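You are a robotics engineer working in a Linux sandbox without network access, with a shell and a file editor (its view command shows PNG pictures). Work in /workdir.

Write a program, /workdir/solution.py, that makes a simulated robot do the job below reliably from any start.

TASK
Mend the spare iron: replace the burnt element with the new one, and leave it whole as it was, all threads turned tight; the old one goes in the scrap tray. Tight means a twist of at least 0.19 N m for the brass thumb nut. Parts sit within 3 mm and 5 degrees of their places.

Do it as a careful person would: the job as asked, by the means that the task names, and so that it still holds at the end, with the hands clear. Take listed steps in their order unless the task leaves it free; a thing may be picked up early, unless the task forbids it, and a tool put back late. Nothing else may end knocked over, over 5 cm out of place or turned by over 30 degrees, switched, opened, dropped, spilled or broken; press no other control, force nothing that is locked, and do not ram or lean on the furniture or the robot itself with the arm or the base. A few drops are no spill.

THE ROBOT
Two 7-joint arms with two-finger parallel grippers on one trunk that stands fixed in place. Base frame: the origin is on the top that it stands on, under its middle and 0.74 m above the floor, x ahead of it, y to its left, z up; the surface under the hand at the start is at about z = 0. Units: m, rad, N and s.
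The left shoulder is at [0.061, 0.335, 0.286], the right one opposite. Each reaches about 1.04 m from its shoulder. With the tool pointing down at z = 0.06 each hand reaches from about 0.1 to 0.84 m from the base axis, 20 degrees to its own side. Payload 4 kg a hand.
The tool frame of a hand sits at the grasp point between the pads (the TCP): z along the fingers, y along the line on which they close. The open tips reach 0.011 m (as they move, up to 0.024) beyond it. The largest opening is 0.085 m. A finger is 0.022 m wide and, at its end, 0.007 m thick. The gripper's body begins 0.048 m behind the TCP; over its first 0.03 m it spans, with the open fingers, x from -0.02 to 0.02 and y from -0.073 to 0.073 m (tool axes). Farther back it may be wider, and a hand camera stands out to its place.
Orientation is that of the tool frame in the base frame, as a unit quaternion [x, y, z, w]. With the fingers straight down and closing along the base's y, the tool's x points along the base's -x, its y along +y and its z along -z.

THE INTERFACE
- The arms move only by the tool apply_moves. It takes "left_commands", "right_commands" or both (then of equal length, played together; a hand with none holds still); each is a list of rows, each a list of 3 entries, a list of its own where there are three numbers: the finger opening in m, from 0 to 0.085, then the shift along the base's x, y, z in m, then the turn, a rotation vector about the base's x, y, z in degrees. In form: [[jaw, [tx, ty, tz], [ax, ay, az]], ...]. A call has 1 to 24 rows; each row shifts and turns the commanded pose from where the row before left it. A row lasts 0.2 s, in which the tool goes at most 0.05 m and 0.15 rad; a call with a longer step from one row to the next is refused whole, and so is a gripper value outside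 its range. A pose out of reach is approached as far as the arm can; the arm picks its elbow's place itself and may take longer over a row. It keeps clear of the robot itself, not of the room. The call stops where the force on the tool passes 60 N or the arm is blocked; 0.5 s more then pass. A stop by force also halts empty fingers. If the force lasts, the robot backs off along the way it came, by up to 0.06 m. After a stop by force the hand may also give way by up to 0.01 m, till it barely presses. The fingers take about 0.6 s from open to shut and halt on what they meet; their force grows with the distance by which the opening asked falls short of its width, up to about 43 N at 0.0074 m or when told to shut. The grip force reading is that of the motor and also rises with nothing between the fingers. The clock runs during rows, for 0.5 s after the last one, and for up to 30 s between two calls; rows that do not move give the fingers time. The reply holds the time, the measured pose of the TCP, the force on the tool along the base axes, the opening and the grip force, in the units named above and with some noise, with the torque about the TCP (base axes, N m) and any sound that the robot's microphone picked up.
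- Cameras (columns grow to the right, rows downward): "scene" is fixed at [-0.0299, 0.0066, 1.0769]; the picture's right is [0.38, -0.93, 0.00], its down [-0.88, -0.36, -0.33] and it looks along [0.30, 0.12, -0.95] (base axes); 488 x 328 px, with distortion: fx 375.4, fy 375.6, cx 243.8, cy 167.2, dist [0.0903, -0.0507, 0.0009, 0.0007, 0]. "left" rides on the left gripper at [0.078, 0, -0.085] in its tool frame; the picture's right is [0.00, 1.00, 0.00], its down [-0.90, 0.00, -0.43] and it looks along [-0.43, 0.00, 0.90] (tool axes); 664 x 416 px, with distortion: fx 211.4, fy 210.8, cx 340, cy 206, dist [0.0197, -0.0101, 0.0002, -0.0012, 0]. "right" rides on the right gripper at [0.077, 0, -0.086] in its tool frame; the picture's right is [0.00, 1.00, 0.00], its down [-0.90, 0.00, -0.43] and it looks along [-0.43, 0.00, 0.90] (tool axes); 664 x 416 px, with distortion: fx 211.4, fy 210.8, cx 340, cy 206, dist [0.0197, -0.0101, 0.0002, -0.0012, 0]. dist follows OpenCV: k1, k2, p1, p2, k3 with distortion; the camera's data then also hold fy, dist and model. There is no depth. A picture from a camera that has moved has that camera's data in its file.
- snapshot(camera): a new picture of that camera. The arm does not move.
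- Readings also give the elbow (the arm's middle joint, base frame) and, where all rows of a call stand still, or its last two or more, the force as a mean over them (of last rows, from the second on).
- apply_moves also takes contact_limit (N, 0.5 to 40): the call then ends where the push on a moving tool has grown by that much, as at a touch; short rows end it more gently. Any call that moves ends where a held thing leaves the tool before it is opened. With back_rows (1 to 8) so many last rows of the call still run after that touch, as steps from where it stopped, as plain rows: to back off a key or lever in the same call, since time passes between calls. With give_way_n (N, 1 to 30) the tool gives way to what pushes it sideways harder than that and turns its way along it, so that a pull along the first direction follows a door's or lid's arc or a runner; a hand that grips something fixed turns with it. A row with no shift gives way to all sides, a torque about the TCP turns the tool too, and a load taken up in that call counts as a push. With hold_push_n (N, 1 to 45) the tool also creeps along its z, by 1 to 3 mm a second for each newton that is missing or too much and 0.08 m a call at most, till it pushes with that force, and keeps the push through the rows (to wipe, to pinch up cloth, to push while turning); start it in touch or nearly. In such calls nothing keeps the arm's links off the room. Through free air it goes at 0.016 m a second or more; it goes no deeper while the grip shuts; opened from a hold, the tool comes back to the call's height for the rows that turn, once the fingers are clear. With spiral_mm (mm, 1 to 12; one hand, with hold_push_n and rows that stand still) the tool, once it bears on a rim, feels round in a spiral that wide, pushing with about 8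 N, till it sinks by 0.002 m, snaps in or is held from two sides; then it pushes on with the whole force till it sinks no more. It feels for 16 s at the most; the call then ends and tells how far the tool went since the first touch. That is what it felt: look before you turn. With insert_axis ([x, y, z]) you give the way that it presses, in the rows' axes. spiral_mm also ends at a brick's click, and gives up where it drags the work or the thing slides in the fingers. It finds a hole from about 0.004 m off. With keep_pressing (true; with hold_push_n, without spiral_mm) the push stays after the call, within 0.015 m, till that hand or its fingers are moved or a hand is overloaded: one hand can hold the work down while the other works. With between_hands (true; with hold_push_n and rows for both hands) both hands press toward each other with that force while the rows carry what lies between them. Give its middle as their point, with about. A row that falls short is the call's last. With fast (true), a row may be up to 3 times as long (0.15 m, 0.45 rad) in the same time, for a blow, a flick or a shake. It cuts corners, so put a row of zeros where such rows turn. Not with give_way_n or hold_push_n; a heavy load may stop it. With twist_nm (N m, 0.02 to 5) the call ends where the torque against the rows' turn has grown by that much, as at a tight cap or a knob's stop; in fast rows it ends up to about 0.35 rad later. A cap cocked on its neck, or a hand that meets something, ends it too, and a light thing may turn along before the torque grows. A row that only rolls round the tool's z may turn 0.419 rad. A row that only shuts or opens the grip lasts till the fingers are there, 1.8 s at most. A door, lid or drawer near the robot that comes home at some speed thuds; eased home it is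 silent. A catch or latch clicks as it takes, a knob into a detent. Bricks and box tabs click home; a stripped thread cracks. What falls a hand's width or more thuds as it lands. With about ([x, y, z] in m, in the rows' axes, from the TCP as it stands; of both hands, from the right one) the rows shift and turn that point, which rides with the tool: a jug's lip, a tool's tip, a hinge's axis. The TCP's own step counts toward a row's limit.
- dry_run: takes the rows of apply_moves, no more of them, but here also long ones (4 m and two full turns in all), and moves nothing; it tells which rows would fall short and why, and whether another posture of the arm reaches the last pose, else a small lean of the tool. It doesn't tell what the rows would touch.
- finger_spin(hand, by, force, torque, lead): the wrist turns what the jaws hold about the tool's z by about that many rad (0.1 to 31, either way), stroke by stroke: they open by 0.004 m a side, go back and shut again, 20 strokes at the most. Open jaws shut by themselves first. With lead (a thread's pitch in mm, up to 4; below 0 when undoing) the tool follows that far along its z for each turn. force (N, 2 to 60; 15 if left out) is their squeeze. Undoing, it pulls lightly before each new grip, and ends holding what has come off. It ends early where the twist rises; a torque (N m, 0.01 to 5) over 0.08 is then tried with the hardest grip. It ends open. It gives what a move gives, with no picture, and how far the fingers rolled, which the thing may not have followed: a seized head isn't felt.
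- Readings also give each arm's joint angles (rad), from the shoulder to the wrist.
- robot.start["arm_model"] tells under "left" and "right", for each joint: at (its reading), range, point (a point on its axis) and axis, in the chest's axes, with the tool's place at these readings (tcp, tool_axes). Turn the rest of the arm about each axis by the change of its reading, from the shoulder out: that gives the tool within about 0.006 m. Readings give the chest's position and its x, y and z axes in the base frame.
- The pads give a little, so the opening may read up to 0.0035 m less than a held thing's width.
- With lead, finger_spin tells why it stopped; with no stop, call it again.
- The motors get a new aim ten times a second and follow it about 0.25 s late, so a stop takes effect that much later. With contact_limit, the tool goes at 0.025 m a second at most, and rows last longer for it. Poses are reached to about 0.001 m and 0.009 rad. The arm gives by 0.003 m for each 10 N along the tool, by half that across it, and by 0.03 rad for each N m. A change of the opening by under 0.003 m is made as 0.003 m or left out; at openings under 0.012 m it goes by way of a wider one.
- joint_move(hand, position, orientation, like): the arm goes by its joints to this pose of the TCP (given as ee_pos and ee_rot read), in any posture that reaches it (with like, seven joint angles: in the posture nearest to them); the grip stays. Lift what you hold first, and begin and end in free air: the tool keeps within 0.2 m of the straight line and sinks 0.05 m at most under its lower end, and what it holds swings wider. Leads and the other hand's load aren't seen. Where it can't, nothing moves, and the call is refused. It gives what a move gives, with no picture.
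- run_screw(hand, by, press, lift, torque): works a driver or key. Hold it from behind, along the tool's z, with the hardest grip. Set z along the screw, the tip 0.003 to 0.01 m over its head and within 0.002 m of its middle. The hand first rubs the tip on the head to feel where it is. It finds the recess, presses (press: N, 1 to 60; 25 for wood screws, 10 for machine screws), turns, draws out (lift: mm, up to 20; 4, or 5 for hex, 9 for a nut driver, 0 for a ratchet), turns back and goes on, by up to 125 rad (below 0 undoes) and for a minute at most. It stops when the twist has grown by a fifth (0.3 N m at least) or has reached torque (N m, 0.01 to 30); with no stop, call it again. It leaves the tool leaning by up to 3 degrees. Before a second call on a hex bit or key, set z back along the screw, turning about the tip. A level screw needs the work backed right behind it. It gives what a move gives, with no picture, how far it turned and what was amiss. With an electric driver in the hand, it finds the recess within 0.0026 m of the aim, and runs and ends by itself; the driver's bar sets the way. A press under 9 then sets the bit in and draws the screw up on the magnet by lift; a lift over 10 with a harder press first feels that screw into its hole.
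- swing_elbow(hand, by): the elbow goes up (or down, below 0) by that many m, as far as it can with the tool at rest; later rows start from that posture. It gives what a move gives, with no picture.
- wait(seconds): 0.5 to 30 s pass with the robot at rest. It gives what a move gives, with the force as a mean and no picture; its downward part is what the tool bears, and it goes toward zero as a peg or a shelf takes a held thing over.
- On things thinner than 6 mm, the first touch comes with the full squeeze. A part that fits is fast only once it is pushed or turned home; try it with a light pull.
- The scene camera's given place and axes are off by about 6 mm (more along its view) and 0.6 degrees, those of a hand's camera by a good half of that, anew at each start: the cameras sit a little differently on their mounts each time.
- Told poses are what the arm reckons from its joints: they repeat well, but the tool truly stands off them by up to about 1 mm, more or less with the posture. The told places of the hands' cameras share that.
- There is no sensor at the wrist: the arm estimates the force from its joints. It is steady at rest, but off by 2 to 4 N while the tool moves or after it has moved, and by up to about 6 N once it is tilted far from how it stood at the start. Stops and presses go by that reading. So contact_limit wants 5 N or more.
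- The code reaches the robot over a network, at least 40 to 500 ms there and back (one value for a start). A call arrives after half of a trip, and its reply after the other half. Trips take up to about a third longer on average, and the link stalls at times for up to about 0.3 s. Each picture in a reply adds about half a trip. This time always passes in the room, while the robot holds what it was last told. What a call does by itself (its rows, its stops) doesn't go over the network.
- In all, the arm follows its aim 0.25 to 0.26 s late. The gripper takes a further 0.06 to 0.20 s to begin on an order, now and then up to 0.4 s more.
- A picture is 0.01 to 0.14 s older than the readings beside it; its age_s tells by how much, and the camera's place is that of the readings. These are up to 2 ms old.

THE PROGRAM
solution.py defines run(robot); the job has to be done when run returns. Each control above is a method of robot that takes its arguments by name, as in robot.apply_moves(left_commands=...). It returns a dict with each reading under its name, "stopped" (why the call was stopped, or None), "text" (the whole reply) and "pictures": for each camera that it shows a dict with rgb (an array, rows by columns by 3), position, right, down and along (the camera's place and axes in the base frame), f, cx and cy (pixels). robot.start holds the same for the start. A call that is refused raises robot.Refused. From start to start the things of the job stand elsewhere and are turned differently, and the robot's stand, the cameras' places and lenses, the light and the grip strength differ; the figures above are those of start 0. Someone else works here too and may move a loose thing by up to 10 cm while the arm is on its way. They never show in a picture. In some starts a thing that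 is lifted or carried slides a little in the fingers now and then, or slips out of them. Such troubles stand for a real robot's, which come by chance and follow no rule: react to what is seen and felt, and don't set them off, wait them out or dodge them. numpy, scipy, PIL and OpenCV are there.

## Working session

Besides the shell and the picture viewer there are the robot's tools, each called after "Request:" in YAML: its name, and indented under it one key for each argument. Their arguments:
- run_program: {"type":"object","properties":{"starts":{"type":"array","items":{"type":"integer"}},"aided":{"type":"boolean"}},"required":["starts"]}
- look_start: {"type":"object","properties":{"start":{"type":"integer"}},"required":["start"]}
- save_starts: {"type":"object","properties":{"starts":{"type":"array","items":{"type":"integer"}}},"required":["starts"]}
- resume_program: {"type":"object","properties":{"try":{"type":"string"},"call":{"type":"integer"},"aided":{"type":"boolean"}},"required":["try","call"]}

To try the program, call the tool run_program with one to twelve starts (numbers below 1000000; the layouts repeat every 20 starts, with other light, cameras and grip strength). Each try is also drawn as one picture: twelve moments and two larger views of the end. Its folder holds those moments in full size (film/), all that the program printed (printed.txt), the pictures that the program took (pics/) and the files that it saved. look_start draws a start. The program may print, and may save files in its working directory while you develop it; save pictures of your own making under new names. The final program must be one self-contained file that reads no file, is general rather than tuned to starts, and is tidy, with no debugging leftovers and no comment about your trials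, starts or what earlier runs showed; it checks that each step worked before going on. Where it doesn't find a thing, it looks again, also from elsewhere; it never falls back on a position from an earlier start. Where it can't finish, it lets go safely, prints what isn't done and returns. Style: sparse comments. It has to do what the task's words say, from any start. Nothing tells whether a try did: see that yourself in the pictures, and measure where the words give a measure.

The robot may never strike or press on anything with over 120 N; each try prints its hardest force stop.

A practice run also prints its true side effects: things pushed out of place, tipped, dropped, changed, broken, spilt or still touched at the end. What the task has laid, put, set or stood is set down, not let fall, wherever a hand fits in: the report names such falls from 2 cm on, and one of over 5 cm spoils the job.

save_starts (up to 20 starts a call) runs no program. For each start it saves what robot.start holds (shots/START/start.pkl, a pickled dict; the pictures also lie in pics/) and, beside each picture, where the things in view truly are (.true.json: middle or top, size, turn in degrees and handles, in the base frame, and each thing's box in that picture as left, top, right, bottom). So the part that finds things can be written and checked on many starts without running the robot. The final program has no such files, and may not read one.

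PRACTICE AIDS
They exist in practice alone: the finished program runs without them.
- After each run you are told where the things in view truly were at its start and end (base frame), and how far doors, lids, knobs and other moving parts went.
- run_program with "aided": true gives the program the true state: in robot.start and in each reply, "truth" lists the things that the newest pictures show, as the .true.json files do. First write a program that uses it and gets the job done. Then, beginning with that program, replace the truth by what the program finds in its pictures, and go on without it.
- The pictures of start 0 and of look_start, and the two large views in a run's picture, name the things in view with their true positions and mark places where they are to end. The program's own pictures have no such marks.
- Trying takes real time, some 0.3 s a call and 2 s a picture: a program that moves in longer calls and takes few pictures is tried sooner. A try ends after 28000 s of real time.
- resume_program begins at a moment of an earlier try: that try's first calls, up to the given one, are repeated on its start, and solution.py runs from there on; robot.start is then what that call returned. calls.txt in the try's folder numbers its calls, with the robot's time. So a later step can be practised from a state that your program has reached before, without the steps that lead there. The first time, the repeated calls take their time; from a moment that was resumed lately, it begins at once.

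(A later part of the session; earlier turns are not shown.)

```bash
cd /workdir && cat src/e_arm.py src/f_bench.py
```

```text
# ---------------------------------------------------------------- the arms

DOWN = np.diag([-1.0, 1.0, -1.0])
UPPER_ARM, FOREARM, HAND, TIPS = 0.4208, 0.3143, 0.3095, 0.024
TRAVEL_HEIGHT, WIDE_OPEN = 0.18, 0.085
STILL = [0.0, 0.0, 0.0]
HAND_CORNERS = np.array([(x, side * y, z) for side in (1, -1)
                         for x, y, z in ((0, 0.03, 0.02), (0, 0.075, -0.048), (0.1, 0.02, -0.07))])


def hand_at(point, yaw, tilt=0):
    return Pose(point, rot_z(yaw) @ rot_y(tilt) @ DOWN)


def grip_on(part, turn=0, tilt=0):
    """The hand's pose in the part's frame. Unturned, the camera is on the heel's side; tilt leans away from it."""
    lean = np.radians(tilt)
    tips = part.grip + rot_z(turn) @ [-0.006 * np.tan(lean), 0, 0.011 * abs(np.sin(lean))]
    return hand_at(tips, turn, tilt) @ Pose([0, 0, -TIPS])


def hand_points(opening):
    """Corners of the gripper, its camera and the wrist, in the tool frame."""
    wrist = [(x, y, z) for z in (-0.1, -0.15, -0.2, -0.25) for x, y in circle(0, 0, 0.048, 6)]
    camera = [(x, y, -0.07) for x in (0.06, 0.1) for y in (-0.025, 0, 0.025)]
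    return np.vstack([*gripper_bodies(opening), wrist, camera])


def resting(nut, hold):
    """The most upright pose on the table in which a nut held like this can be let go, and its drawbacks."""
    options = []
    for tilt in range(-30, 61, 5):
        hand = hand_at(STILL, 0, tilt)
        pose = hand @ hold
        floor, attitude = nut.at(pose)[0][:, 2].min(), 90 * round(pose.tilt / 90)
        fall = max(0, floor + 0.002 - hand.at([[-0.011, 0, TIPS], [0.011, 0, TIPS]])[:, 2].min())
        options.append((pose.moved((fall - floor) * UP),
                        attitude / 60 + abs(pose.tilt - attitude) / 10 + 0.1 * fall / MM + abs(tilt) / 600))
    return min(options, key=lambda option: option[1])


def nut_grips():
    """Grips across a nut's rim from any side and by its faces, each with its worth."""
    ways = [hand_at(NUT_HEAD, 0, tilt) for tilt in range(0, 360, 15)]
    ways += [Pose(0.007 * UP, rot([side * np.pi / 2, 0, 0]) @ DOWN) for side in (1, -1)]
    head = NUT_HEAD + np.outer(np.linspace(-0.005, 0.005, 11), UP)
    for way, x, z in itertools.product(ways, (0, -3, 3, -6, 6), (5, 3, 1, -1, -2)):
        grip = way @ Pose([x * MM, 0, z * MM - TIPS])
        across, _, deep = grip.inv().at(head).T
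        covered = np.clip(np.minimum(0.011 - abs(across), TIPS - deep) / 0.003, 0, 1).mean()
        if covered > 0.3:
            yield grip, 0.8 * covered - 0.02 * abs(x) - resting(NUTS[0], grip.inv())[1]


def azimuth(v):
    return np.degrees(np.arctan2(v[1], v[0]))


def gap(a, b):
    """The distance and the angle between two poses."""
    return np.linalg.norm(a.p - b.p), np.degrees(np.linalg.norm(rotvec(a.R @ b.R.T)))


def near(a, b, distance, angle):
    return all(np.less(gap(a, b), (distance, angle)))


def between(a, b, share):
    return Pose(a.p + (b.p - a.p) * share, rot(rotvec(b.R @ a.R.T) * share) @ a.R)


def line(a, b, step=0.04):
    distance, angle = gap(a, b)
    count = int(max(distance / step, angle / 7.5)) + 1
    return [between(a, b, s) for s in np.arange(1, count + 1) / count]


def within_reach(wrist):
    """Places of the wrist, from the shoulder, that are easy to reach and near these."""
    x, y, z = wrist.T
    least = np.sqrt(np.maximum(0.27 ** 2, 0.37 ** 2 - (z - UPPER_ARM) ** 2))
    most = np.sqrt(np.maximum(0.68 ** 2 - z ** 2, 0.16))
    scale = np.clip(np.hypot(x, y), least, most) / np.hypot(x, y)
    return np.array([x * scale, y * scale, z]).T


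def rows_along(places, turns):
    """Poses along a finely sampled way, a row's length apart."""
    angles = np.degrees((turns[1:] * turns[:-1].inv()).magnitude())
    effort = np.cumsum([0, *np.maximum(np.linalg.norm(np.diff(places, axis=0), axis=1) / 0.038, angles / 7) + 1e-6])
    marks = np.linspace(0, effort[-1], int(effort[-1]) + 2)
    points = np.array([np.interp(marks, effort, column) for column in places.T]).T
    return [Pose(point, R) for point, R in zip(points, Slerp(effort, turns)(marks).as_matrix())]


class Arm:
    """One arm. pose is where the hand is measured to be, aim where it was told to go."""

    def __init__(self, robot, side):
        self.robot, self.side = robot, side
        self.sign = 1 if side == 'left' else -1
        points = np.array(robot.start['arm_model'][side]['point'])
        self.shoulder = robot.start['chest position'] + np.array([*points[0, :2], points[1, 2]])
        self.mount = np.zeros(6)
        self.load, self.hold, self.girth = None, None, None
        self.balks = 0
        self.note(robot.start)
        self.aim, self.jaw = self.pose, min(self.width, WIDE_OPEN)

    def note(self, reply):
        def reading(name):
            return np.array(reply[f'{self.side}_{name}'], float)

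        self.pose = Pose(reading('ee_pos'), Rotation.from_quat(reading('ee_rot')).as_matrix())
        self.width, self.joints, self.elbow = float(reading('grip_width')), reading('joint angles'), reading('elbow')
        self.force = reading('mean force' if f'{self.side}_mean force' in reply else 'wrist_force')

    def call(self, control, aim=None, **arguments):
        """Runs one of the robot's controls, which should end at the aim. Returns why it was stopped, if it was."""
        try:
            reply = getattr(self.robot, control)(**arguments)
        except self.robot.Refused as refusal:
            raise Trouble(f'the robot refused: {refusal}') from None
        self.note(reply)
        self.aim = aim if aim and not reply['stopped'] and near(aim, self.pose, 0.0025, 2) else self.pose
        return reply['stopped']

    def wrist(self, pose):
        return pose.p - HAND * pose.R[:, 2] - self.shoulder

    def roll(self, pose):
        """How far the hand is rolled from the middle of its range."""
        return (pose.yaw - azimuth(self.wrist(pose))) % 360 - 180

    def rolled(self, point, roll):
        return hand_at(point, azimuth(point - self.shoulder) + roll - 180)

    def comfort(self, *poses):
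        """1 where all the poses are easy to reach, 0 at the arm's limits. An arm that has balked grows warier."""
        worst, other = np.inf, np.array([0.02, -2 * self.shoulder[1]])
        for pose in poses:
            wrist = self.wrist(pose)
            stretch, fold = np.linalg.norm(wrist), np.linalg.norm(wrist - UPPER_ARM * UP)
            nearest = wrist[:2] * np.clip(other @ wrist[:2] / (wrist[:2] @ wrist[:2]), 0, 1)
            twist, pitch, roll = np.abs(np.degrees(self.posture(pose)[4:]))
            worst = min(worst, (stretch - 0.24) / 0.07, (0.72 - stretch) / 0.07, (fold - 0.32) / 0.06,
                        (np.linalg.norm(other - nearest) - 0.11) / 0.05,
                        (100 - twist) / 25, (114 - pitch) / 12, (172 - roll) / 25)
        return min(1.0, worst - 0.25 * min(self.balks, 2))

    def eased(self, pose):
        """A pose near this one that is easy to reach."""
        pose = pose.moved(within_reach(self.wrist(pose)) - self.wrist(pose))
        roll = self.roll(pose)
        return pose.turned(np.clip(roll, -165, 165) - roll)

    def posture(self, pose):
        """The joint angles with the elbow up."""
        wrist, a, b = self.wrist(pose), UPPER_ARM, FOREARM
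        stretch = min(0.73, max(0.2, np.linalg.norm(wrist), abs(wrist[2])))
        lean = np.arccos(wrist[2] / stretch) - np.arccos((a * a + stretch ** 2 - b * b) / (2 * a * stretch))
        bend = np.pi - np.arccos((a * a + b * b - stretch ** 2) / (2 * a * b))
        turn = np.arctan2(wrist[1], wrist[0])
        hand = (rot(turn * UP) @ rot([0, lean + bend, 0])).T @ pose.R
        twist, pitch, roll = np.arctan2(hand[1, 2], hand[0, 2]), np.arccos(hand[2, 2]), np.arctan2(hand[2, 1], hand[2, 0])
        return np.array([-self.sign * turn, lean, 0, bend, -self.sign * twist, pitch, -self.sign * roll])

    def follow(self, path, **options):
        """Moves through the poses, one to a row. Returns why it was stopped, if it was."""
        for first in range(0, len(path), 24):
            poses = [self.aim] + path[first:first + 24]
            shifts = np.diff(np.round([pose.p - self.aim.p for pose in poses], 4), axis=0).round(4)
            turns = [np.degrees(rotvec(b.R @ a.R.T)).round(3) for a, b in zip(poses, poses[1:])]
            rows = [[self.jaw, shift.tolist(), turn.tolist()] for shift, turn in zip(shifts, turns)]
            stopped = self.call('apply_moves', poses[-1], **{f'{self.side}_commands': rows}, **options)
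            if stopped:
                return stopped
            if shifts.any() or np.any(turns):
                self.aim = between(self.aim, self.pose, 0.2)
            if not near(self.aim, poses[-1], 0.012, 2):
                return 'it fell short'
        return None

    def glide(self, path):
        stopped = self.follow(path)
        if stopped:
            self.check_load()
            self.balks += 1
            raise Trouble(f'the {self.side} arm was stopped: {stopped}')

    def go(self, target, step=0.04):
        for _ in range(3):
            self.glide(line(self.aim, target, step))
            if near(self.pose, target, 0.0025, 2):
                return
        self.balks += 1
        raise Trouble(f'the {self.side} arm falls short of {target.p.round(3)}')

    def feel(self, target, limit=8):
        """Goes to the target unless it touches something twice at the same place. Returns how far it fell short."""
        last = None
        for _ in range(5):
            start, way = self.aim, target.p - self.aim.p
            if not self.follow(line(start, target, 0.004), contact_limit=limit):
                return 0.0
            self.check_load()
            self.aim = between(start, target, np.clip((self.pose.p - start.p) @ way / (way @ way), 0, 1))
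            short = np.linalg.norm(target.p - self.aim.p)
            if short < 0.002 or last is not None and abs(short - last) < 0.0015:
                break
            last = short
            self.rise(-0.003 * np.sign(way[2]))
        return short

    def rise(self, height, step=0.02):
        self.glide(line(self.aim, self.aim.moved(height * UP), step))

    def back_off(self, distance):
        self.glide(line(self.aim, self.aim @ Pose([0, 0, -distance]), 0.02))

    def spin(self, degrees):
        count = int(abs(degrees) / 23) + 1
        self.glide([self.aim.turned(degrees * (k + 1) / count) for k in range(count)])

    def route(self, target, height, detour):
        """The hand's places and orientations on a way round the shoulder at this height.

        detour moves two points of the straight way: the wrist along x, y and z, and the roll.
        """
        roll = self.roll(self.aim)
        roll += 360 * round((-self.sign * np.degrees(self.joints[6]) - roll) / 360)
        knots = np.linspace([*self.wrist(self.aim), roll], [*self.wrist(target), self.roll(target)], 4)
        knots[1:3] = (knots[1:3] + detour).clip([0.1, -1, -1, -165], [1, 1, 1, 165])
        s = np.linspace(0, 1, 91)
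        way = np.array([np.interp(s, np.linspace(0, 1, 4), column) for column in knots.T]).T
        leans = Slerp([0, 1], Rotation.from_matrix([end.turned(-end.yaw).R for end in (self.aim, target)]))(s)
        way[:, 2] = np.maximum(way[:, 2], height - HAND * leans.apply(UP)[:, 2] - self.shoulder[2])
        wrists = within_reach(way[:, :3])
        turns = Rotation.from_rotvec(np.outer(azimuth(wrists.T) + way[:, 3] - 180, UP), degrees=True) * leans
        return self.shoulder + wrists + HAND * turns.apply(UP), turns

    def raise_elbow(self):
        lean = self.posture(self.pose)[1]
        low = self.shoulder[2] + UPPER_ARM * np.cos(lean) - self.elbow[2]
        if self.joints[1] < 0 < lean and not self.load:
            self.unfold(self.pose)
        elif low > 0.015:
            self.call('swing_elbow', hand=self.side, by=float(low))

    def unfold(self, target):
        try:
            self.call('joint_move', hand=self.side, position=target.p.tolist(), like=self.posture(target).tolist(),
                      orientation=Rotation.from_matrix(target.R).as_quat().tolist())
        except Trouble:
            self.go(self.eased(target.at_height(self.pose.p[2])))

    def grip(self, jaw):
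        if jaw != self.jaw:
            self.jaw = float(jaw)
            self.follow([self.aim])

    def weigh(self):
        self.follow([self.aim] * 3)
        return self.force[2]

    def check_load(self):
        if self.load and abs(self.width - self.girth) > 0.006:
            raise Trouble(f'the {self.load.name} slipped')

    def look(self):
        picture = self.robot.snapshot(camera=self.side)['pictures'][self.side]
        return View(picture, self.pose, self.width, self.mount)


# ---------------------------------------------------------------- the bench

LOOKOUTS = [(0.35, 0.33), (0.35, -0.33), (0.33, 0.1), (0.33, -0.1), (0.26, -0.6), (0.26, 0.6)]
MAP_MIDDLE, MAP_REACH, MAP_STEP = np.array([0.3, 0.0, 0.0]), 0.7, 0.002
DETOURS = CHANCE.normal(size=(300, 2, 4)) * np.linspace(0, [[0.1, 0.1, 0, 90]] * 2, 300)
NUT_GRIPS = list(nut_grips())


def cell(points):
    """The rows and columns of points in the table's map."""
    index = ((np.asarray(points)[..., :2] - MAP_MIDDLE[:2] + MAP_REACH) / MAP_STEP).round().astype(int)
    index = index.clip(0, round(2 * MAP_REACH / MAP_STEP))
    return index[..., 1], index[..., 0]


def paint(image, points, value):
    cv2.fillConvexPoly(image, cv2.convexHull(np.stack(cell(points)[::-1], 1).astype(np.int32)), value)


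def distances(image):
    return cv2.distanceTransform(image.astype(np.uint8), cv2.DIST_L2, 5) * MAP_STEP


def apart(part, a, b):
    """The farthest that a point of the part lies between two poses."""
    if part in NUTS:
        return np.linalg.norm(a.p - b.p)
    return np.linalg.norm(a.at(part.footprint) - b.at(part.footprint), axis=1).max()


class Bench:
    """Knows where things are, and moves them."""

    def __init__(self, robot):
        self.arms = [Arm(robot, 'left'), Arm(robot, 'right')]
        self.busy = None
        self.lost = None
        self.where = {}
        self.iron = None
        self.table = np.ones((cell([9, 9])[0] + 1,) * 2, np.uint8)

    def use(self, arm):
        other, self.busy = self.busy, arm
        if other not in (None, arm):
            self.travel(other, hand_at([0.26, other.sign * 0.66, 0.24], other.sign * 60 - 180))
        return arm

    def heights(self, held=None, margin=0.0):
        """A map of how high things stand. What is neither table nor known is taken to rise steeply."""
        image = np.minimum(0.3, 3 * distances(1 - self.table))
        image[:, :cell(MAP_MIDDLE + 0.1)[1]] = 0
        bodies = [body for part, pose in self.where.items() if part is not held for body in part.at(pose)]
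        bodies += [base * [1, 1, 0] + prism(circle(0, 0, 60), 0, 400) for base in [UP] + [a.shoulder for a in self.arms]]
        if self.iron:
            bodies += [self.iron.at(body) for body in SOLE_BODIES]
        for body in sorted(bodies, key=lambda body: body[:, 2].max()):
< truncated lines 333-458 >
...art in NUTS else HOLES[0]
        return (self.iron @ Pose(hole)).at_height(part.seat)

    def on_iron(self, part):
        return apart(part, self.where[part], self.home(part)) < 0.012 and self.where[part].tilt < 20

    def hide(self, views, parts):
        bodies = [body for part in parts for body in part.at(self.where[part], 0.008)]
        return [view.without(bodies) for view in views]

    def map_table(self, views):
        """Marks where the table is, bare or under the known things."""
        bare = colour_map(self.hide(views, self.where), 'bare', 0, MAP_MIDDLE, MAP_REACH, MAP_STEP)[0]
        table = (bare > 0.1).astype(np.uint8)
        for part, pose in self.where.items():
            paint(table, part.at(pose, 0.015)[0], 1)
        table = cv2.morphologyEx(cv2.medianBlur(table, 5), cv2.MORPH_OPEN, disc(0.015 / MAP_STEP))
        regions = cv2.connectedComponents(table)[1]
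        self.table = (regions == regions[cell(self.where[MAT].p)]).astype(np.uint8)

    def pick_out(self, part, views):
        """Looks for the part lying flat, all over these views."""
        def clarity(view):
            points = pose.at(part.shape.points)
            return view.shows(view.project(points)).mean() ** 2 / np.linalg.norm(points.mean(0) - view.camera.p)

        others = [other for other in self.where if other not in (part, MAT) and (other is not TRAY or part is not BURNT)]
        yaws = range(0, 180 if part is TRAY else 360, 4)
        results = []
        for pose, score in candidates(self.hide(views, others), part, 0, MAP_MIDDLE, 0.6, yaws):
            view = max(views, key=clarity)
            result = self.match(part, [view], pose) if score > 0.35 else (pose, 0, 0)
            if sure(result) and result[2] > 0.35 and not self.mistaken(part, result[0], view):
                results.append((score + result[1], result[0]))
                if score + result[1] > 1.4:
                    break
        if results:
            self.where[part] = max(results, key=lambda result: result[0])[1]
        return bool(results)

    def make_out(self, part, views):
        """Looks for a large part round its last place, leaning in any way on what is there."""
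        def rise(places, turns):
            points = places[:, None] + part.border @ turns.inv().as_matrix()
            return np.quantile(heights[cell(points)] - points[..., 2], 0.97, axis=1)

        heights, last, count = cv2.erode(self.heights(part), disc(1)), self.where[part], 40000
        angles = CHANCE.uniform(-1, 1, (count, 3)) * [0, 45, 80] * CHANCE.random((count, 1)) ** 0.5
        angles[:, 0] = CHANCE.normal(last.yaw, 12, count)
        turns = Rotation.from_euler('ZYX', angles, degrees=True)
        places = last.at(part.middle) + CHANCE.normal(0, 0.025, (count, 3)) - turns.apply(part.middle)
        places[:, 2] += rise(places, turns) + CHANCE.uniform(-0.15, 0.045, count).clip(0)
        results = [result for result in rummage(views, part.shape, places, turns, FALLEN)
                   if rise(result[0].p[None], Rotation.from_matrix(result[0].R[None])) < 0.005]
        result = self.match(part, views, max(results, key=lambda result: result[1])[0]) if results else (None, 0, 0)
        if sure(result):
            self.where[part] = result[0]
        return sure(result)

    def spot_nut(self, nut, views):
        """Takes a close look at whatever brass these views show."""
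        heights, found, tried = self.heights(nut), [], []
        for view in self.hide(views, [other for other in NUTS if other is not nut]):
            for z in (0.005, nut.seat):
                found += [(score, pose.p) for pose, score in candidates([view], nut, z, MAP_MIDDLE, 0.6, [0])
                          if self.table[cell(pose.p)] and (heights[cell(pose.p)] > 0.04) == (z > 0.04)]
        for _, point in sorted(found, key=lambda entry: -entry[0]):
            if len(tried) < 3 and all(np.linalg.norm(point - other) > 0.02 for other in tried):
                tried.append(point)
                if self.inspect(nut, self.look_round(point, 0.08), point):
                    return True
        return False

    def inspect(self, nut, views, point):
        """Works out where exactly a nut lies near the point, and which way up."""
        tilts = CHANCE.choice([0, 90, 90, 180], 12000) + CHANCE.normal(0, 25, 12000) * (CHANCE.random(12000) < 0.4)
        turns = Rotation.from_euler('ZY', np.transpose([CHANCE.uniform(0, 360, 12000), tilts]), degrees=True)
        places = point + NUT_HEAD + CHANCE.normal(0, 0.007, (12000, 3)) - turns.apply(NUT_HEAD)
        pose = max(rummage(views, nut.shape, places, turns, TUMBLED), key=lambda result: result[1])[0]
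        attitude = 90 * round(pose.tilt / 90)
        turn = rot_z(azimuth(pose.R[:, 2])) @ rot_y(attitude if abs(pose.tilt - attitude) < 12 else pose.tilt)
        result = self.match(nut, views, Pose(pose.at(NUT_HEAD), turn) @ Pose(-NUT_HEAD))
        if sure(result):
            self.where[nut] = result[0]
        return sure(result)

    @staticmethod
    def mistaken(part, pose, view):
        """Whether what lies there has the colour of the other element."""
        if part not in (BURNT, NEW):
            return False
        scorched = colour_map([view], 'scorched', pose.p[2], pose.at(part.middle), 0.025, 0.002)[0].mean()
        return scorched < -0.5 if part is BURNT else scorched > 0.5

    def search(self, part):
        """Looks for the part round its last place, then all over the table."""
        point = self.where[part].at(part.middle) * [1, 1, 0] if part in self.where else MAP_MIDDLE
        fresh, views, lookouts = self.look_round(point, 0.2), [], self.lookouts(point)
        if part in self.where and part not in (TRAY, *NUTS) and self.make_out(part, fresh):
            return
        while fresh:
            views += fresh
            if self.spot_nut(part, fresh) if part in NUTS else self.pick_out(part, views):
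                return
            fresh = list(itertools.islice(lookouts, 1))
        raise Trouble(f'the {part.name} is nowhere to be seen')

    def free_spot(self, arm, wish, *grips):
        """The place nearest to the wish where the load has room, and so has the hand in this grip and these others."""
        part = arm.load
        heights, low = self.heights(part, 0.012), distances((self.heights(part) < 0.001) & (self.table > 0))
        ticks = np.arange(-0.5, 0.5, 0.005)
        shifts = np.array([(x, y, 0) for x in ticks for y in ticks if abs(x) < 0.3])
        shifts = shifts[np.argsort(np.linalg.norm(shifts, axis=1))]
        for turn in (0, 45, -45, 90, -90, 135, -135, 180):
            place = Pose(wish.at(part.middle), yaw=turn) @ Pose(-wish.at(part.middle)) @ wish
            hands = [place @ grip for grip in (arm.hold.inv(), *grips)]
            points = np.vstack([hand.at(hand_points(arm.girth + 0.022)) for hand in hands])
            room = shifts[low[cell(place.at(part.spots) + shifts[:, None])].min(1) > 0.015]
            for shift in room[np.all(heights[cell(points + room[:, None])] <= (points[:, 2] - 0.01).clip(0), 1)]:
                if arm.comfort(*(hand.moved(shift + z * UP) for hand in hands for z in (0, 0.06))) > 0.4:
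                    return place.moved(shift)
        raise Trouble(f'there is no room for the {part.name}')

    def plan(self, part, targets, turns=(0,), tilts=(0,)):
        """The arm, grip and target that make the easiest way from where the part lies."""
        def merit(option):
            arm, turn, tilt, target = option
            ends = [pose @ grip_on(part, turn, tilt) for pose in (self.where[part], target)]
            comfort = arm.comfort(*ends, *(end.moved(0.055 * UP) for end in ends))
            return (min(comfort, 0.5) + 0.1 * comfort - 0.012 * abs(tilt) - 0.02 * bool(turn) + 0.03 * (arm is self.busy)
                    - (comfort < 0.05))

        best = max(itertools.product(self.arms, turns, tilts, targets), key=merit)
        return (best[0], grip_on(part, *best[1:3]), best[3]) if merit(best) > -0.7 else None

    def plan_nut(self, nut, handy):
        """The arm and grip, with room for the fingers, that best let the nut be stood upright."""
        def merit(option):
            grip, worth, arm = option
            hand = self.where[nut] @ grip
            points = hand.at(hand_points(nut.girth(grip) + 0.012))
            clash = sum(cost * np.any(heights[cell(points)] + 0.0025 > points[:, 2]) for heights, cost in maps)
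            return (worth - clash + 4 * min(0.4, arm.comfort(hand, hand.moved(0.055 * UP))) + 0.3 * (arm is handy)
                    + hand.tilt / 600 - abs(arm.roll(hand)) / 2000)

        maps = [(self.heights(nut, margin), cost) for margin, cost in ((0, 6), (0.002, 1.8), (0.006, 0.15))]
        grips = [(Pose(STILL, turn) @ grip, worth) for turn in map(rot_z, range(0, 360, 15)) for grip, worth in NUT_GRIPS]
        grip, _, arm = max(((grip, worth, arm) for grip, worth in grips if (self.where[nut] @ grip).tilt > 148
                            for arm in self.arms), key=merit)
        return arm, grip

    @staticmethod
    def match(part, views, pose):
        """Fits the part as it was, or else as leaning otherwise. Returns what fit does."""
        if part in NUTS:
            return settle(views, part.shape, pose, UPRIGHT)
        if part is COVER:
            views = [view.without([pose.at(COVER_BAR)]) for view in views]
        result = settle(views, part.shape, pose, LEVEL)
        if 0.25 < result[1] < 0.7:
            loose = settle(views, part.shape, pose, LOOSE)
            result = loose if loose[1] > result[1] + 0.12 else result
        pose = result[0] if result[0].tilt > 2 else result[0].level(result[0].at(part.grip * [1, 1, 0])[2])
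        return pose, *result[1:]

    def refit(self, part, views):
        """Brings the part's pose up to date. Returns how far it has moved, or None if it is not there."""
        before = self.where[part]
        result = self.match(part, views, before)
        if not sure(result):
            return None
        self.where[part] = result[0]
        return apart(part, before, result[0])

    def take(self, arm, part, grip):
        """Grips the part. Returns False if it has turned up somewhere else instead."""
        self.use(arm).grip(part.girth(grip) + (0.012 if part in NUTS else 0.022))
        for distance in (0.05, 0.0):
            for _ in range(3):
                target = self.where[part] @ grip @ Pose([0, 0, -distance])
                if distance:
                    self.travel(arm, target)
                elif arm.feel(target) > 0.003:
                    arm.back_off(0.05)
                    self.lost = part
                    raise Trouble(f'something is in the way of the {part.name}')
                moved = self.refit(part, [arm.look()])
                if moved is None or moved > 0.008:
                    arm.back_off(0.05 - distance)
                    if moved is None or part in NUTS:
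                        self.search(part)
                    return False
                if moved < 0.004 if distance else near(arm.pose, self.where[part] @ grip, 0.0015, 1):
                    break
        arm.grip(0)
        if abs(arm.width - part.girth(grip)) > 0.004:
            arm.grip(part.girth(grip) + 0.012)
            arm.back_off(0.05)
            self.lost = part
            raise Trouble(f'the fingers missed the {part.name}')
        arm.load, arm.hold, arm.girth = part, grip.inv(), arm.width
        return True

    def check_hold(self, arm):
        """Measures how the part sits in the fingers. Returns its pose."""
        arm.check_load()
        part, view = arm.load, arm.look()
        if part in NUTS:
            spread = (2, 2, 2, 0.5, 0.5, 0.01)
        else:
            spread = (3, 2, 2, 3 if part is COVER else 0.1, 3, 1)
            view = view.without(self.where[MAT].at(bar) for bar in MAT_RIM)
        result = None, 0, 0
        for slide in np.array([0, 1, 2, 3, -1]) * (0.003 if part in NUTS else 0.007):
            if result[1] < 0.72:
                other = settle([view], part.held, (arm.pose @ arm.hold).moved(-slide * UP), spread, 0.003)
                result = other if other[1] > result[1] + 0.03 else result
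        if not sure(result):
            raise Trouble(f'the {part.name} is not where the fingers should hold it')
        arm.hold = arm.pose.inv() @ result[0]
        self.where[part] = result[0]
        return result[0]

    def clearing(self, arm):
        """How far the load has to rise to clear the studs, or else what it lies on."""
        body = arm.load.at(arm.pose @ arm.hold)[0]
        by_studs = np.linalg.norm((self.iron.at(HOLES)[:, None] - body)[..., :2], axis=2).min() < 0.05
        return (STUD_TOP + 0.015 if by_studs else 0.04) - body[:, 2].min()

    def lift(self, arm):
        part, start, height = arm.load, arm.aim, max(0.018, self.clearing(arm))
        covers = part is PLATE and self.on_iron(part)
        if arm.feel(start.moved(0.015 * UP), 20) > 0.003:
            self.put_back(arm, start)
            raise Trouble(f'the {part.name} is stuck')
        if covers and self.element_clings(arm):
            self.put_back(arm, start)
            raise Trouble(f'the element clings to the {part.name}')
        arm.rise(height - 0.015, 0.008)
        self.check_hold(arm)

    def element_clings(self, arm):
        """Whether the element's block, seen through the plate's window, has come up with the plate."""
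        view, plate = arm.look(), arm.pose @ arm.hold
        stayed, followed = (fit([view], BLOCK, plate.at_height(z), (1, 1, 1, 0.01, 0.01, 0.01), (4, 3, 2, 2))[1]
                            for z in (SOLE_TOP, plate.p[2] - 0.003))
        return followed > max(stayed + 0.1, 0.6)

    def put_back(self, arm, start):
        arm.feel(start)
        self.release(arm)

    def release(self, arm):
        part, arm.load = arm.load, None
        self.where[part] = arm.pose @ arm.hold
        arm.grip(arm.width + (0.008 if part in NUTS else 0.014))
        arm.back_off(0.05)

    def carry(self, arm, target, height):
        """Brings the load to this height over the target pose and measures the hold there."""
        self.travel(arm, self.hand_for(arm, target, height))
        self.check_hold(arm)

    @staticmethod
    def hand_for(arm, target, height=0.0):
        return (target @ arm.hold.inv()).moved(height * UP)

    def set_down(self, arm, target):
        part = arm.load
        self.carry(arm, target, 0.04)
        arm.go(self.hand_for(arm, target, 0.037))
        if arm.feel(self.hand_for(arm, target, -0.001)) > 0.005:
            paint(self.table, part.at(target)[0], 0)
            raise Trouble(f'something lies where the {part.name} was to go')
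        self.release(arm)
        self.where[part] = target
        if target.tilt > 20 or arm.pose.tilt < 140 or self.refit(part, [arm.look()]) is None:
            self.search(part)
```

```bash
cd /workdir && cat src/g_job.py
```

```text
# ---------------------------------------------------------------- the job

STROKE = 270
TILTS = range(-20, 31, 5)
TRIAL_SHIFTS = [(0, 0), (0, 0), (0, 1), (0, -1), (1, 0), (-1, 0), (1, 1), (-1, -1), (1, -1), (-1, 1)]


class Job(Bench):
    def steps(self):
        return [('look over the bench', self.survey, ()),
                *((f'take the {nut.name} off', self.unscrew, (nut,)) for nut in NUTS),
                *((f'take the {part.name} off', self.take_off, (part,)) for part in (COVER, PLATE)),
                ('put the burnt element in the scrap tray', self.scrap, ()),
                *((f'fit the {part.name}', self.put_on, (part,)) for part in (NEW, PLATE, COVER)),
                *((f'screw the {nut.name} on tight', self.screw_on, (nut,)) for nut in NUTS)]

    def aside(self, part):
        """Where the part had best wait: the nuts on the mat beside the nose, the large parts behind the iron."""
        if part not in NUTS:
            return (self.iron @ Pose([*{COVER: (-0.125, 0.15), PLATE: (0.135, 0.145)}.get(part, (0.3, 0)), 0])).level(0)
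        other = self.where[NUTS[part is NUTS[0]]]
        spots = [(self.iron @ Pose([0.228, y, 0])).level(MAT_TOP) for y in (0.05, -0.05)]
        return max(spots, key=lambda spot: min(0.07, gap(spot, other)[0]))

    def fetch(self, part, targets):
        """Picks the part up in a way that suits one of the targets. Returns the arm and that target."""
        ways = ((0, 180), TILTS) if part in (BURNT, NEW) else ()
        for _ in range(6):
            choice = self.plan(part, targets, *ways)
            direct = choice is not None
            if not direct:
                turns = (0, 90, 180, 270) if part in (BURNT, NEW) else (0, 180)
                choice = self.plan(part, [self.where[part]], turns, TILTS)
            if choice is None:
                raise Trouble(f'the {part.name} is out of reach')
            arm, grip, target = choice
            if self.take(arm, part, grip):
                self.lift(arm)
                if direct:
                    return arm, target
                self.put_aside(arm)
        raise Trouble(f'the {part.name} could not be picked up')

    def put_aside(self, arm):
        """Sets the load down out of the way; a nut comes to lie as upright as the grip allows."""
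        part, grips = arm.load, []
        wish = self.aside(part)
        if part in NUTS:
            rest = resting(part, arm.hold)[0]
            if rest.tilt < 20 and (rest @ arm.hold.inv()).tilt > 170:
                return self.set_down(arm, Pose(wish.p, yaw=(hand_at(wish.p, 180) @ arm.hold).yaw))
            if rest.tilt > 20:
                next_hand = hand_at(rest.at(NUT_HEAD), azimuth(-rest.R[:, 2] + [MM, 0, 0]), -30) @ Pose([0, 0, -TIPS])
                grips.append(rest.inv() @ next_hand)
            wish = Pose([0.42, wish.p[1], 0], yaw=180) @ rest.moved(-rest.p * [1, 1, 0])
        self.set_down(arm, self.free_spot(arm, wish, *grips))

    def take_off(self, part):
        arm, _ = self.fetch(part, [self.aside(part)])
        self.put_aside(arm)

    @staticmethod
    def look_past(arm):
        return arm.look().without(arm.load.at(arm.pose @ arm.hold, 0.004))

    def scrap(self):
        def places():
            return [self.where[TRAY].at_height(TRAY_FLOOR) @ Pose([0, 0, 0], yaw=yaw) @ Pose(-BURNT.middle)
                    for yaw in (0, 180)]

        if self.refit(TRAY, [next(self.lookouts(self.where[TRAY].p))]) is None:
            self.search(TRAY)
        arm, target = self.fetch(BURNT, places())
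        self.travel(arm, self.hand_for(arm, target, 0.05))
        view = self.look_past(arm)
        if self.refit(TRAY, [view]) is None:
            self.travel(arm, arm.eased(arm.aim.at_height(TRAVEL_HEIGHT).moved([0.08, 0, 0])))
            if not self.pick_out(TRAY, [view, self.look_past(arm)]):
                raise Trouble('the scrap tray has gone')
        self.set_down(arm, min(places(), key=lambda place: gap(place, target)[1]))
        inside = self.where[TRAY].inv().at(self.where[BURNT].at(BURNT.footprint))
        if np.any(abs(inside).max(0) > (0.132, 0.0695, 0.01)):
            raise Trouble('the burnt element does not lie flat in the tray')

    def sight_iron(self, arm):
        """Measures the soleplate from either side, past the load."""
        hand = self.hand_for(arm, self.iron.at_height(STUD_TOP + 0.018))
        self.travel(arm, hand)
        views = []
        for side in (-1, 1):
            arm.go(arm.eased(hand.moved(self.iron.R @ [0, side * 0.065, 0])))
            views.append(self.look_past(arm))
        arm.go(hand)
        pose, met, shown = settle(views, SOLE, self.iron, LEVEL)
        if met < 0.55 or shown < 0.12:
            raise Trouble('the soleplate is not where it was')
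        self.move_iron(pose)

    def put_on(self, part):
        arm, _ = self.fetch(part, [self.home(part)])
        self.sight_iron(arm)
        place = self.iron
        for ledge, shift in ((STUD_TOP, 0.0012), (SHANK_TOP, 0.0007)):
            place = self.get_past(arm, place.at_height(ledge - part.entry), shift)
        if arm.feel(self.hand_for(arm, place.at_height(part.seat), -0.001), 12) > 0.004:
            raise Trouble(f'the {part.name} does not go down')
        self.release(arm)
        view = arm.look()
        self.where[part] = self.home(part)
        moved = self.refit(part, [view])
        if moved is None or moved > 0.003 or part is not COVER and not sure(fit([view], SOLE, self.iron, LEVEL)):
            self.lost = part
            raise Trouble(f'the {part.name} does not sit in its place')

    def get_past(self, arm, ledge, shift):
        """Lowers the load past a ledge of both studs, trying a little to each side if it catches. Returns where it fits."""
        caught = np.array([True, True])
        self.check_hold(arm)
        for along, across in TRIAL_SHIFTS:
            heel, nose = shift * across * caught
            target = ledge @ Pose([shift * along, heel, 0], yaw=np.degrees((nose - heel) / HOLES[1, 0]))
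            arm.go(self.hand_for(arm, target, 0.006), 0.005)
            self.check_hold(arm)
            arm.go(self.hand_for(arm, target, 0.003))
            arm.feel(self.hand_for(arm, target, -0.007), 6)
            caught = self.check_hold(arm).at(HOLES)[:, 2] > ledge.p[2] - 0.0035
            if not caught.any():
                return target
        raise Trouble(f'the {arm.load.name} does not go onto the studs')

    def over_nut(self, arm, nut, roll, height=0.0):
        point = self.where[nut].p.clip([-1, -1, nut.seat], 1)
        return arm.rolled(point + (nut.grip[2] + TIPS + height) * UP, roll)

    def fit_nut(self, nut, views):
        result = settle(views, nut.shape, self.where[nut], UPRIGHT, 0.002)
        if result[1] < 0.45:
            raise Trouble(f'the {nut.name} is not on its stud')
        self.where[nut] = result[0]
        return result[0].p[2]

    def close_in(self, arm, nut, way):
        """Brings the open fingers round a nut on its stud."""
        self.use(arm).grip(NUT_WIDTH + 0.01)
        self.travel(arm, self.over_nut(arm, nut, -way * 40, 0.06))
        view = arm.look()
        arm.spin(-way * (STROKE / 2 - 40))
        self.fit_nut(nut, [view, arm.look()])
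        arm.go(self.over_nut(arm, nut, -way * STROKE / 2, 0.02))
        if arm.feel(self.over_nut(arm, nut, -way * STROKE / 2)) > 0.003:
            arm.rise(0.05)
            raise Trouble(f'something is in the way of the {nut.name}')

    def regrip(self, arm, nut, way):
        """Rolls the open hand back for a stroke. Returns the nut's height.

        The hand keeps its place unless the nut is well off it: following every reading would drag the iron along.
        """
        arm.grip(NUT_WIDTH + 0.007)
        back = -way * STROKE / 2 - arm.roll(arm.aim)
        if abs(back) > 15:
            arm.spin(back)
        height = self.fit_nut(nut, [arm.look()])
        shift = self.over_nut(arm, nut, 0).p - arm.aim.p
        shift[:2] *= np.hypot(*shift[:2]) > 0.0025
        if np.linalg.norm(shift) > 0.001:
            arm.go(arm.aim.moved(shift))
        return height

    def unscrew(self, nut):
        if not self.on_iron(nut):
            return self.put_aside(self.fetch_nut(nut))
        arm = self.handiest(self.home(nut).p, self.aside(nut).p)
        self.close_in(arm, nut, 1)
        first = height = self.regrip(arm, nut, 1)
        for count in range(20):
            arm.grip(0 if height < first + 0.001 else NUT_WIDTH - 0.003)
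            arm.spin(STROKE)
            if (count >= 8 or first > THREAD_TOP - 0.0015) and self.comes_off(arm):
                break
            height = self.regrip(arm, nut, 1)
        else:
            raise Trouble(f'the {nut.name} does not come off')
        arm.load, arm.hold, arm.girth = nut, grip_on(nut).inv(), arm.width
        self.lift(arm)
        self.put_aside(arm)

    @staticmethod
    def comes_off(arm):
        """Pulls lightly at the nut."""
        arm.grip(0)
        before, weight = arm.pose, arm.weigh()
        arm.rise(0.003)
        if weight - arm.weigh() < 4 and arm.pose.p[2] - before.p[2] > 0.002:
            return True
        arm.rise(-0.003)
        return False

    def fetch_nut(self, nut, for_stud=False):
        """Picks up a loose nut squarely, first turning it over or moving it into the open if need be."""
        for _ in range(8):
            handy = self.handiest(self.home(nut).p, self.aside(nut).p)
            arm, grip = self.plan_nut(nut, handy)
            ready = arm is handy and grip.tilt > 179 and np.hypot(*grip.p[:2]) < MM
            if ready and for_stud:
                self.sight_stud(self.use(arm), nut)
            if self.take(arm, nut, grip):
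                self.lift(arm)
                if ready:
                    return arm
                self.put_aside(arm)
        raise Trouble(f'the {nut.name} could not be picked up')

    def sight_stud(self, arm, nut):
        arm.grip(WIDE_OPEN)
        self.travel(arm, arm.eased(arm.rolled(self.home(nut).p, STROKE / 2).at_height(0.17)))
        if self.refit(COVER, [arm.look()]) is None:
            raise Trouble('the cover cannot be made out')
        self.move_iron(self.where[COVER])
        self.where[COVER] = self.home(COVER)

    def start_nut(self, arm, nut):
        """Sets the held nut on its stud."""
        stud = self.home(nut).p
        for _ in range(4):
            target = Pose([*stud[:2], STUD_TOP], yaw=(arm.rolled(stud, STROKE / 2) @ arm.hold).yaw)
            self.carry(arm, target, 0.03)
            arm.go(self.hand_for(arm, target, 0.004), 0.015)
            arm.feel(self.hand_for(arm, target.at_height(THREAD_TOP - 0.0005)), 6)
            if self.check_hold(arm).p[2] > THREAD_TOP + 0.002:
                arm.follow([arm.aim] * 2, hold_push_n=6, spiral_mm=3)
                arm.aim = arm.pose
            if self.check_hold(arm).p[2] < THREAD_TOP + 0.002:
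                return
            arm.rise(0.02)
        raise Trouble(f'the {nut.name} does not go onto its stud')

    def screw_on(self, nut):
        if self.on_iron(nut):
            arm = self.handiest(self.home(nut).p)
            self.close_in(arm, nut, -1)
        else:
            arm = self.fetch_nut(nut, for_stud=True)
            self.start_nut(arm, nut)
            arm.spin(-STROKE)
            pose = self.check_hold(arm)
            self.where[nut], arm.load = pose.level(pose.p[2]), None
        height = np.inf
        for count in range(24):
            last, height = height, self.regrip(arm, nut, -1)
            stalled = last - height < 0.0003
            if stalled and height < nut.seat + 0.003:
                if self.tighten(arm, nut):
                    arm.grip(NUT_WIDTH + 0.007)
                    return arm.back_off(0.05)
            else:
                arm.grip(NUT_WIDTH - 0.003)
                if stalled or not count:
                    arm.rise(-0.001)
                arm.spin(-STROKE)
        raise Trouble(f'the {nut.name} does not get tight')

    @staticmethod
    def tighten(arm, nut):
        """Turns the nut with the hardest grip. Returns whether it then resists the twist asked for."""
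        arm.grip(0)
        arm.spin(-90)
        arm.grip(NUT_WIDTH + 0.007)
        stopped = arm.call('finger_spin', hand=arm.side, by=1.0, torque=0.22, lead=1)
        arm.jaw = arm.width
        return 'rose' in (stopped or '')

    def free_hands(self):
        """Sets down whatever is held and takes the hand up."""
        arm = self.busy
        if arm is None:
            return
        if arm.load:
            try:
                arm.check_load()
                arm.rise(max(0.0, self.clearing(arm)), 0.008)
                self.put_aside(arm)
            except Trouble:
                self.give_up_load(arm)
        arm.grip(max(arm.jaw, min(arm.width + 0.008, WIDE_OPEN)))
        arm.rise(max(0.0, TRAVEL_HEIGHT - arm.aim.p[2]))

    def give_up_load(self, arm):
        """Notes where the load fell, or lowers one that cannot be made out until it touches and lets it go."""
        if arm.load and arm.width > 0.005:
            arm.girth, pose = arm.width, arm.pose @ arm.hold
            spot = self.free_spot(arm, pose.moved(-arm.load.at(pose)[0][:, 2].min() * UP))
            self.travel(arm, self.hand_for(arm, spot, 0.06))
            arm.feel(self.hand_for(arm, spot))
            self.lost = arm.load
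            self.release(arm)
        elif arm.load:
            self.where[arm.load] = arm.pose @ arm.hold
            self.lost, arm.load = arm.load, None

    def recover(self):
        self.free_hands()
        if self.lost:
            self.search(self.lost)
            self.lost = None
        elif self.iron:
            self.find_iron()


def attempt(job, name, step, arguments, tries=7):
    for arm in job.arms:
        arm.balks = 0
    for count in range(tries):
        try:
            if count:
                job.recover()
            step(*arguments)
            return True
        except Trouble as trouble:
            print(f'Trying to {name}: {trouble}.')
    return False


def run(robot):
    job = Job(robot)
    steps = job.steps()
    for index, (name, step, arguments) in enumerate(steps):
        if not attempt(job, name, step, arguments):
            print('Not done:', '; '.join(name for name, _, _ in steps[index:]))
            break
    else:
        print('The iron is mended.')
    attempt(job, 'take the hands away', job.free_hands, ())
```

```bash
cd /workdir && sed -n 55,190p src/f_bench.py
```

```text
        bodies += [base * [1, 1, 0] + prism(circle(0, 0, 60), 0, 400) for base in [UP] + [a.shoulder for a in self.arms]]
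        if self.iron:
            bodies += [self.iron.at(body) for body in SOLE_BODIES]
        for body in sorted(bodies, key=lambda body: body[:, 2].max()):
            paint(image, body, body[:, 2].max())
        return cv2.dilate(image, disc(margin / MAP_STEP))

    def travel(self, arm, target):
        """Takes the hand and its load over everything to the target; a load stays as low as is safe."""
        if near(arm.aim.at_height(0), target.at_height(0), 0.02, 20):
            return arm.go(target)
        corners, levels = HAND_CORNERS, [TRAVEL_HEIGHT]
        if arm.load:
            corners = np.vstack([corners, arm.hold.at(arm.load.spots)])
            levels = max(-(corners @ end.R[2]).min() for end in (arm.aim, target)) + np.array([0.085, 0.12, 0.15])
        heights = self.heights(arm.load, 0.025)
        best = np.inf, None, None
        for k, level in sorted(itertools.product(range(len(DETOURS)), levels), key=lambda way: way[0] + 2500 * way[1]):
            places, turns = arm.route(target, level, DETOURS[k])
            points = places[:, None] + corners @ turns.inv().as_matrix()
            depth = (heights[cell(points)] + 0.012 - points[..., 2]).clip(0).max(1).sum()
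            if depth < 0.9 * best[0]:
                best = depth, places, turns
            if depth < 0.01:
                break
        path = [arm.aim] + rows_along(*best[1:])
        arm.glide([pose for a, b in zip(path, path[1:]) for pose in line(a, b)])
        arm.raise_elbow()
        if not near(arm.pose, target, 0.002, 1.5):
            arm.go(target)

    def lookouts(self, point):
        """Views of the table from over a point, then from one place after another."""
        for x, y in [point[:2], *sorted(LOOKOUTS, key=lambda spot: np.hypot(*(point[:2] - spot)))]:
            arm = self.use(min(self.arms, key=lambda arm: abs(y - arm.shoulder[1]) - 0.3 * (arm is self.busy)))
            arm.grip(WIDE_OPEN)
            self.travel(arm, arm.eased(hand_at([np.clip(x, 0.2, 0.36), y, 0.2], 180)))
            yield arm.look()

    def handiest(self, *points):
        """The arm that works best at all these points."""
        return max(self.arms, key=lambda arm: 0.05 * (arm is self.busy) + arm.comfort(
            *(arm.rolled(point + height * UP, 0) for point in points for height in (TIPS, 0.08))))

    def look_round(self, point, height):
        """Views of a point from three sides, from this height over it or as much more as keeps the hand clear."""
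        arm, views = self.use(self.handiest(point)), []
        arm.grip(WIDE_OPEN)
        heights = self.heights(margin=0.02)
        for roll in (-115, 0, 115):
            hand = arm.eased(arm.rolled(point + height * UP, roll))
            points = hand.at(hand_points(WIDE_OPEN))
            self.travel(arm, hand.moved(np.clip(heights[cell(points)] + 0.015 - points[:, 2], 0, 0.12).max() * UP))
            views.append(arm.look())
        return views

    def survey(self):
        views = {}
        for arm in self.arms:
            arm.unfold(hand_at([0.38, arm.sign * 0.35, 0.25], 180))
            views[arm] = [arm.look()]
        self.busy = self.arms[0]
        seen = [view for own in views.values() for view in own]
        more = self.lookouts(MAP_MIDDLE)
        while not (found := candidates(seen, MAT, 0, MAP_MIDDLE, 0.35, range(0, 180, 4))):
            seen.append(next(more, None))
            if seen[-1] is None:
                raise Trouble('the mat is nowhere to be seen')
        self.where = {MAT: found[0][0]}
        for arm in self.arms[::-1]:
            self.calibrate(self.use(arm), views[arm])
        self.iron = self.iron_on(self.where[MAT], views[self.busy][1:], COVER.shape, COVER.seat)
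        if self.iron is None:
            raise Trouble('the iron is not on its mat')
        for part in (BURNT, PLATE, COVER, *NUTS):
            self.where[part] = self.home(part)
        seen = [view for own in views.values() for view in own]
        for part in (TRAY, NEW):
            if not self.pick_out(part, seen):
                self.search(part)
        self.map_table(seen)

    def calibrate(self, arm, views):
        for _ in range(3):
            mat = self.where[MAT]
            for shift, yaw, tilt in (((0, -0.02, 0.18), -90, 0), ((0.05, 0, 0.19), 180, 20), ((0, 0.03, 0.18), 95, 0)):
                self.travel(arm, arm.eased(hand_at(mat.p + shift, yaw, tilt)))
                views.append(arm.look())
            found = candidates(views[-3:], MAT, 0, mat.p, 0.15, range(0, 180, 2))
            if found:
                mount, self.where[MAT], met = calibrate(views, found[0][0])
                if met > 120:
                    arm.mount = mount
                    return
            del views[1:]
        raise Trouble(f'the {arm.side} camera does not make out the mat')

    @staticmethod
    def iron_on(mat, views, shape, z):
        best = max((settle(views, shape, mat @ Pose([0, 0, 0], yaw=yaw) @ Pose([-0.103, 0, z]), FLAT) for yaw in (0, 180)),
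                   key=lambda result: result[1])
        return best[0].level(SOLE_TOP) if best[1] > 0.45 else None

    def find_iron(self):
        shape, z = (COVER.shape, COVER.seat) if self.on_iron(COVER) else (SOLE, SOLE_TOP)
        for view in self.lookouts(self.iron.at(COVER.middle)):
            result = settle([view], shape, self.iron.at_height(z), FLAT)
            if not sure(result):
                turns = Rotation.from_rotvec(np.outer(CHANCE.normal(self.iron.yaw, 15, 20000), UP), degrees=True)
                middles = self.iron.at_height(z).at(COVER.middle + CHANCE.uniform(-0.11, 0.11, (20000, 3)) * [1, 1, 0])
                results = rummage([view], shape, middles - turns.apply(COVER.middle), turns, FLAT)
                result = max(results, key=lambda result: result[1] * min(result[2], 0.4))
            if sure(result):
                mat = self.where[MAT]
                self.move_iron(result[0])
                if self.refit(MAT, [view]) is None:
                    self.where[MAT] = mat
                return
        raise Trouble('the iron is nowhere to be seen')

    def move_iron(self, pose):
        """Brings the iron's pose up to date, and with it that of all that is on it."""
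        pose = pose.level(SOLE_TOP)
        for part in [part for part in self.where if part is MAT or part is not TRAY and self.on_iron(part)]:
            self.where[part] = pose @ self.iron.inv() @ self.where[part]
        self.iron = pose

    def home(self, part):
        """The part's place on the iron."""
        hole = HOLES[NUTS.index(part)] if part in NUTS else HOLES[0]
        return (self.iron @ Pose(hole)).at_height(part.seat)

    def on_iron(self, part):
        return apart(part, self.where[part], self.home(part)) < 0.012 and self.where[part].tilt < 20

    def hide(self, views, parts):
```

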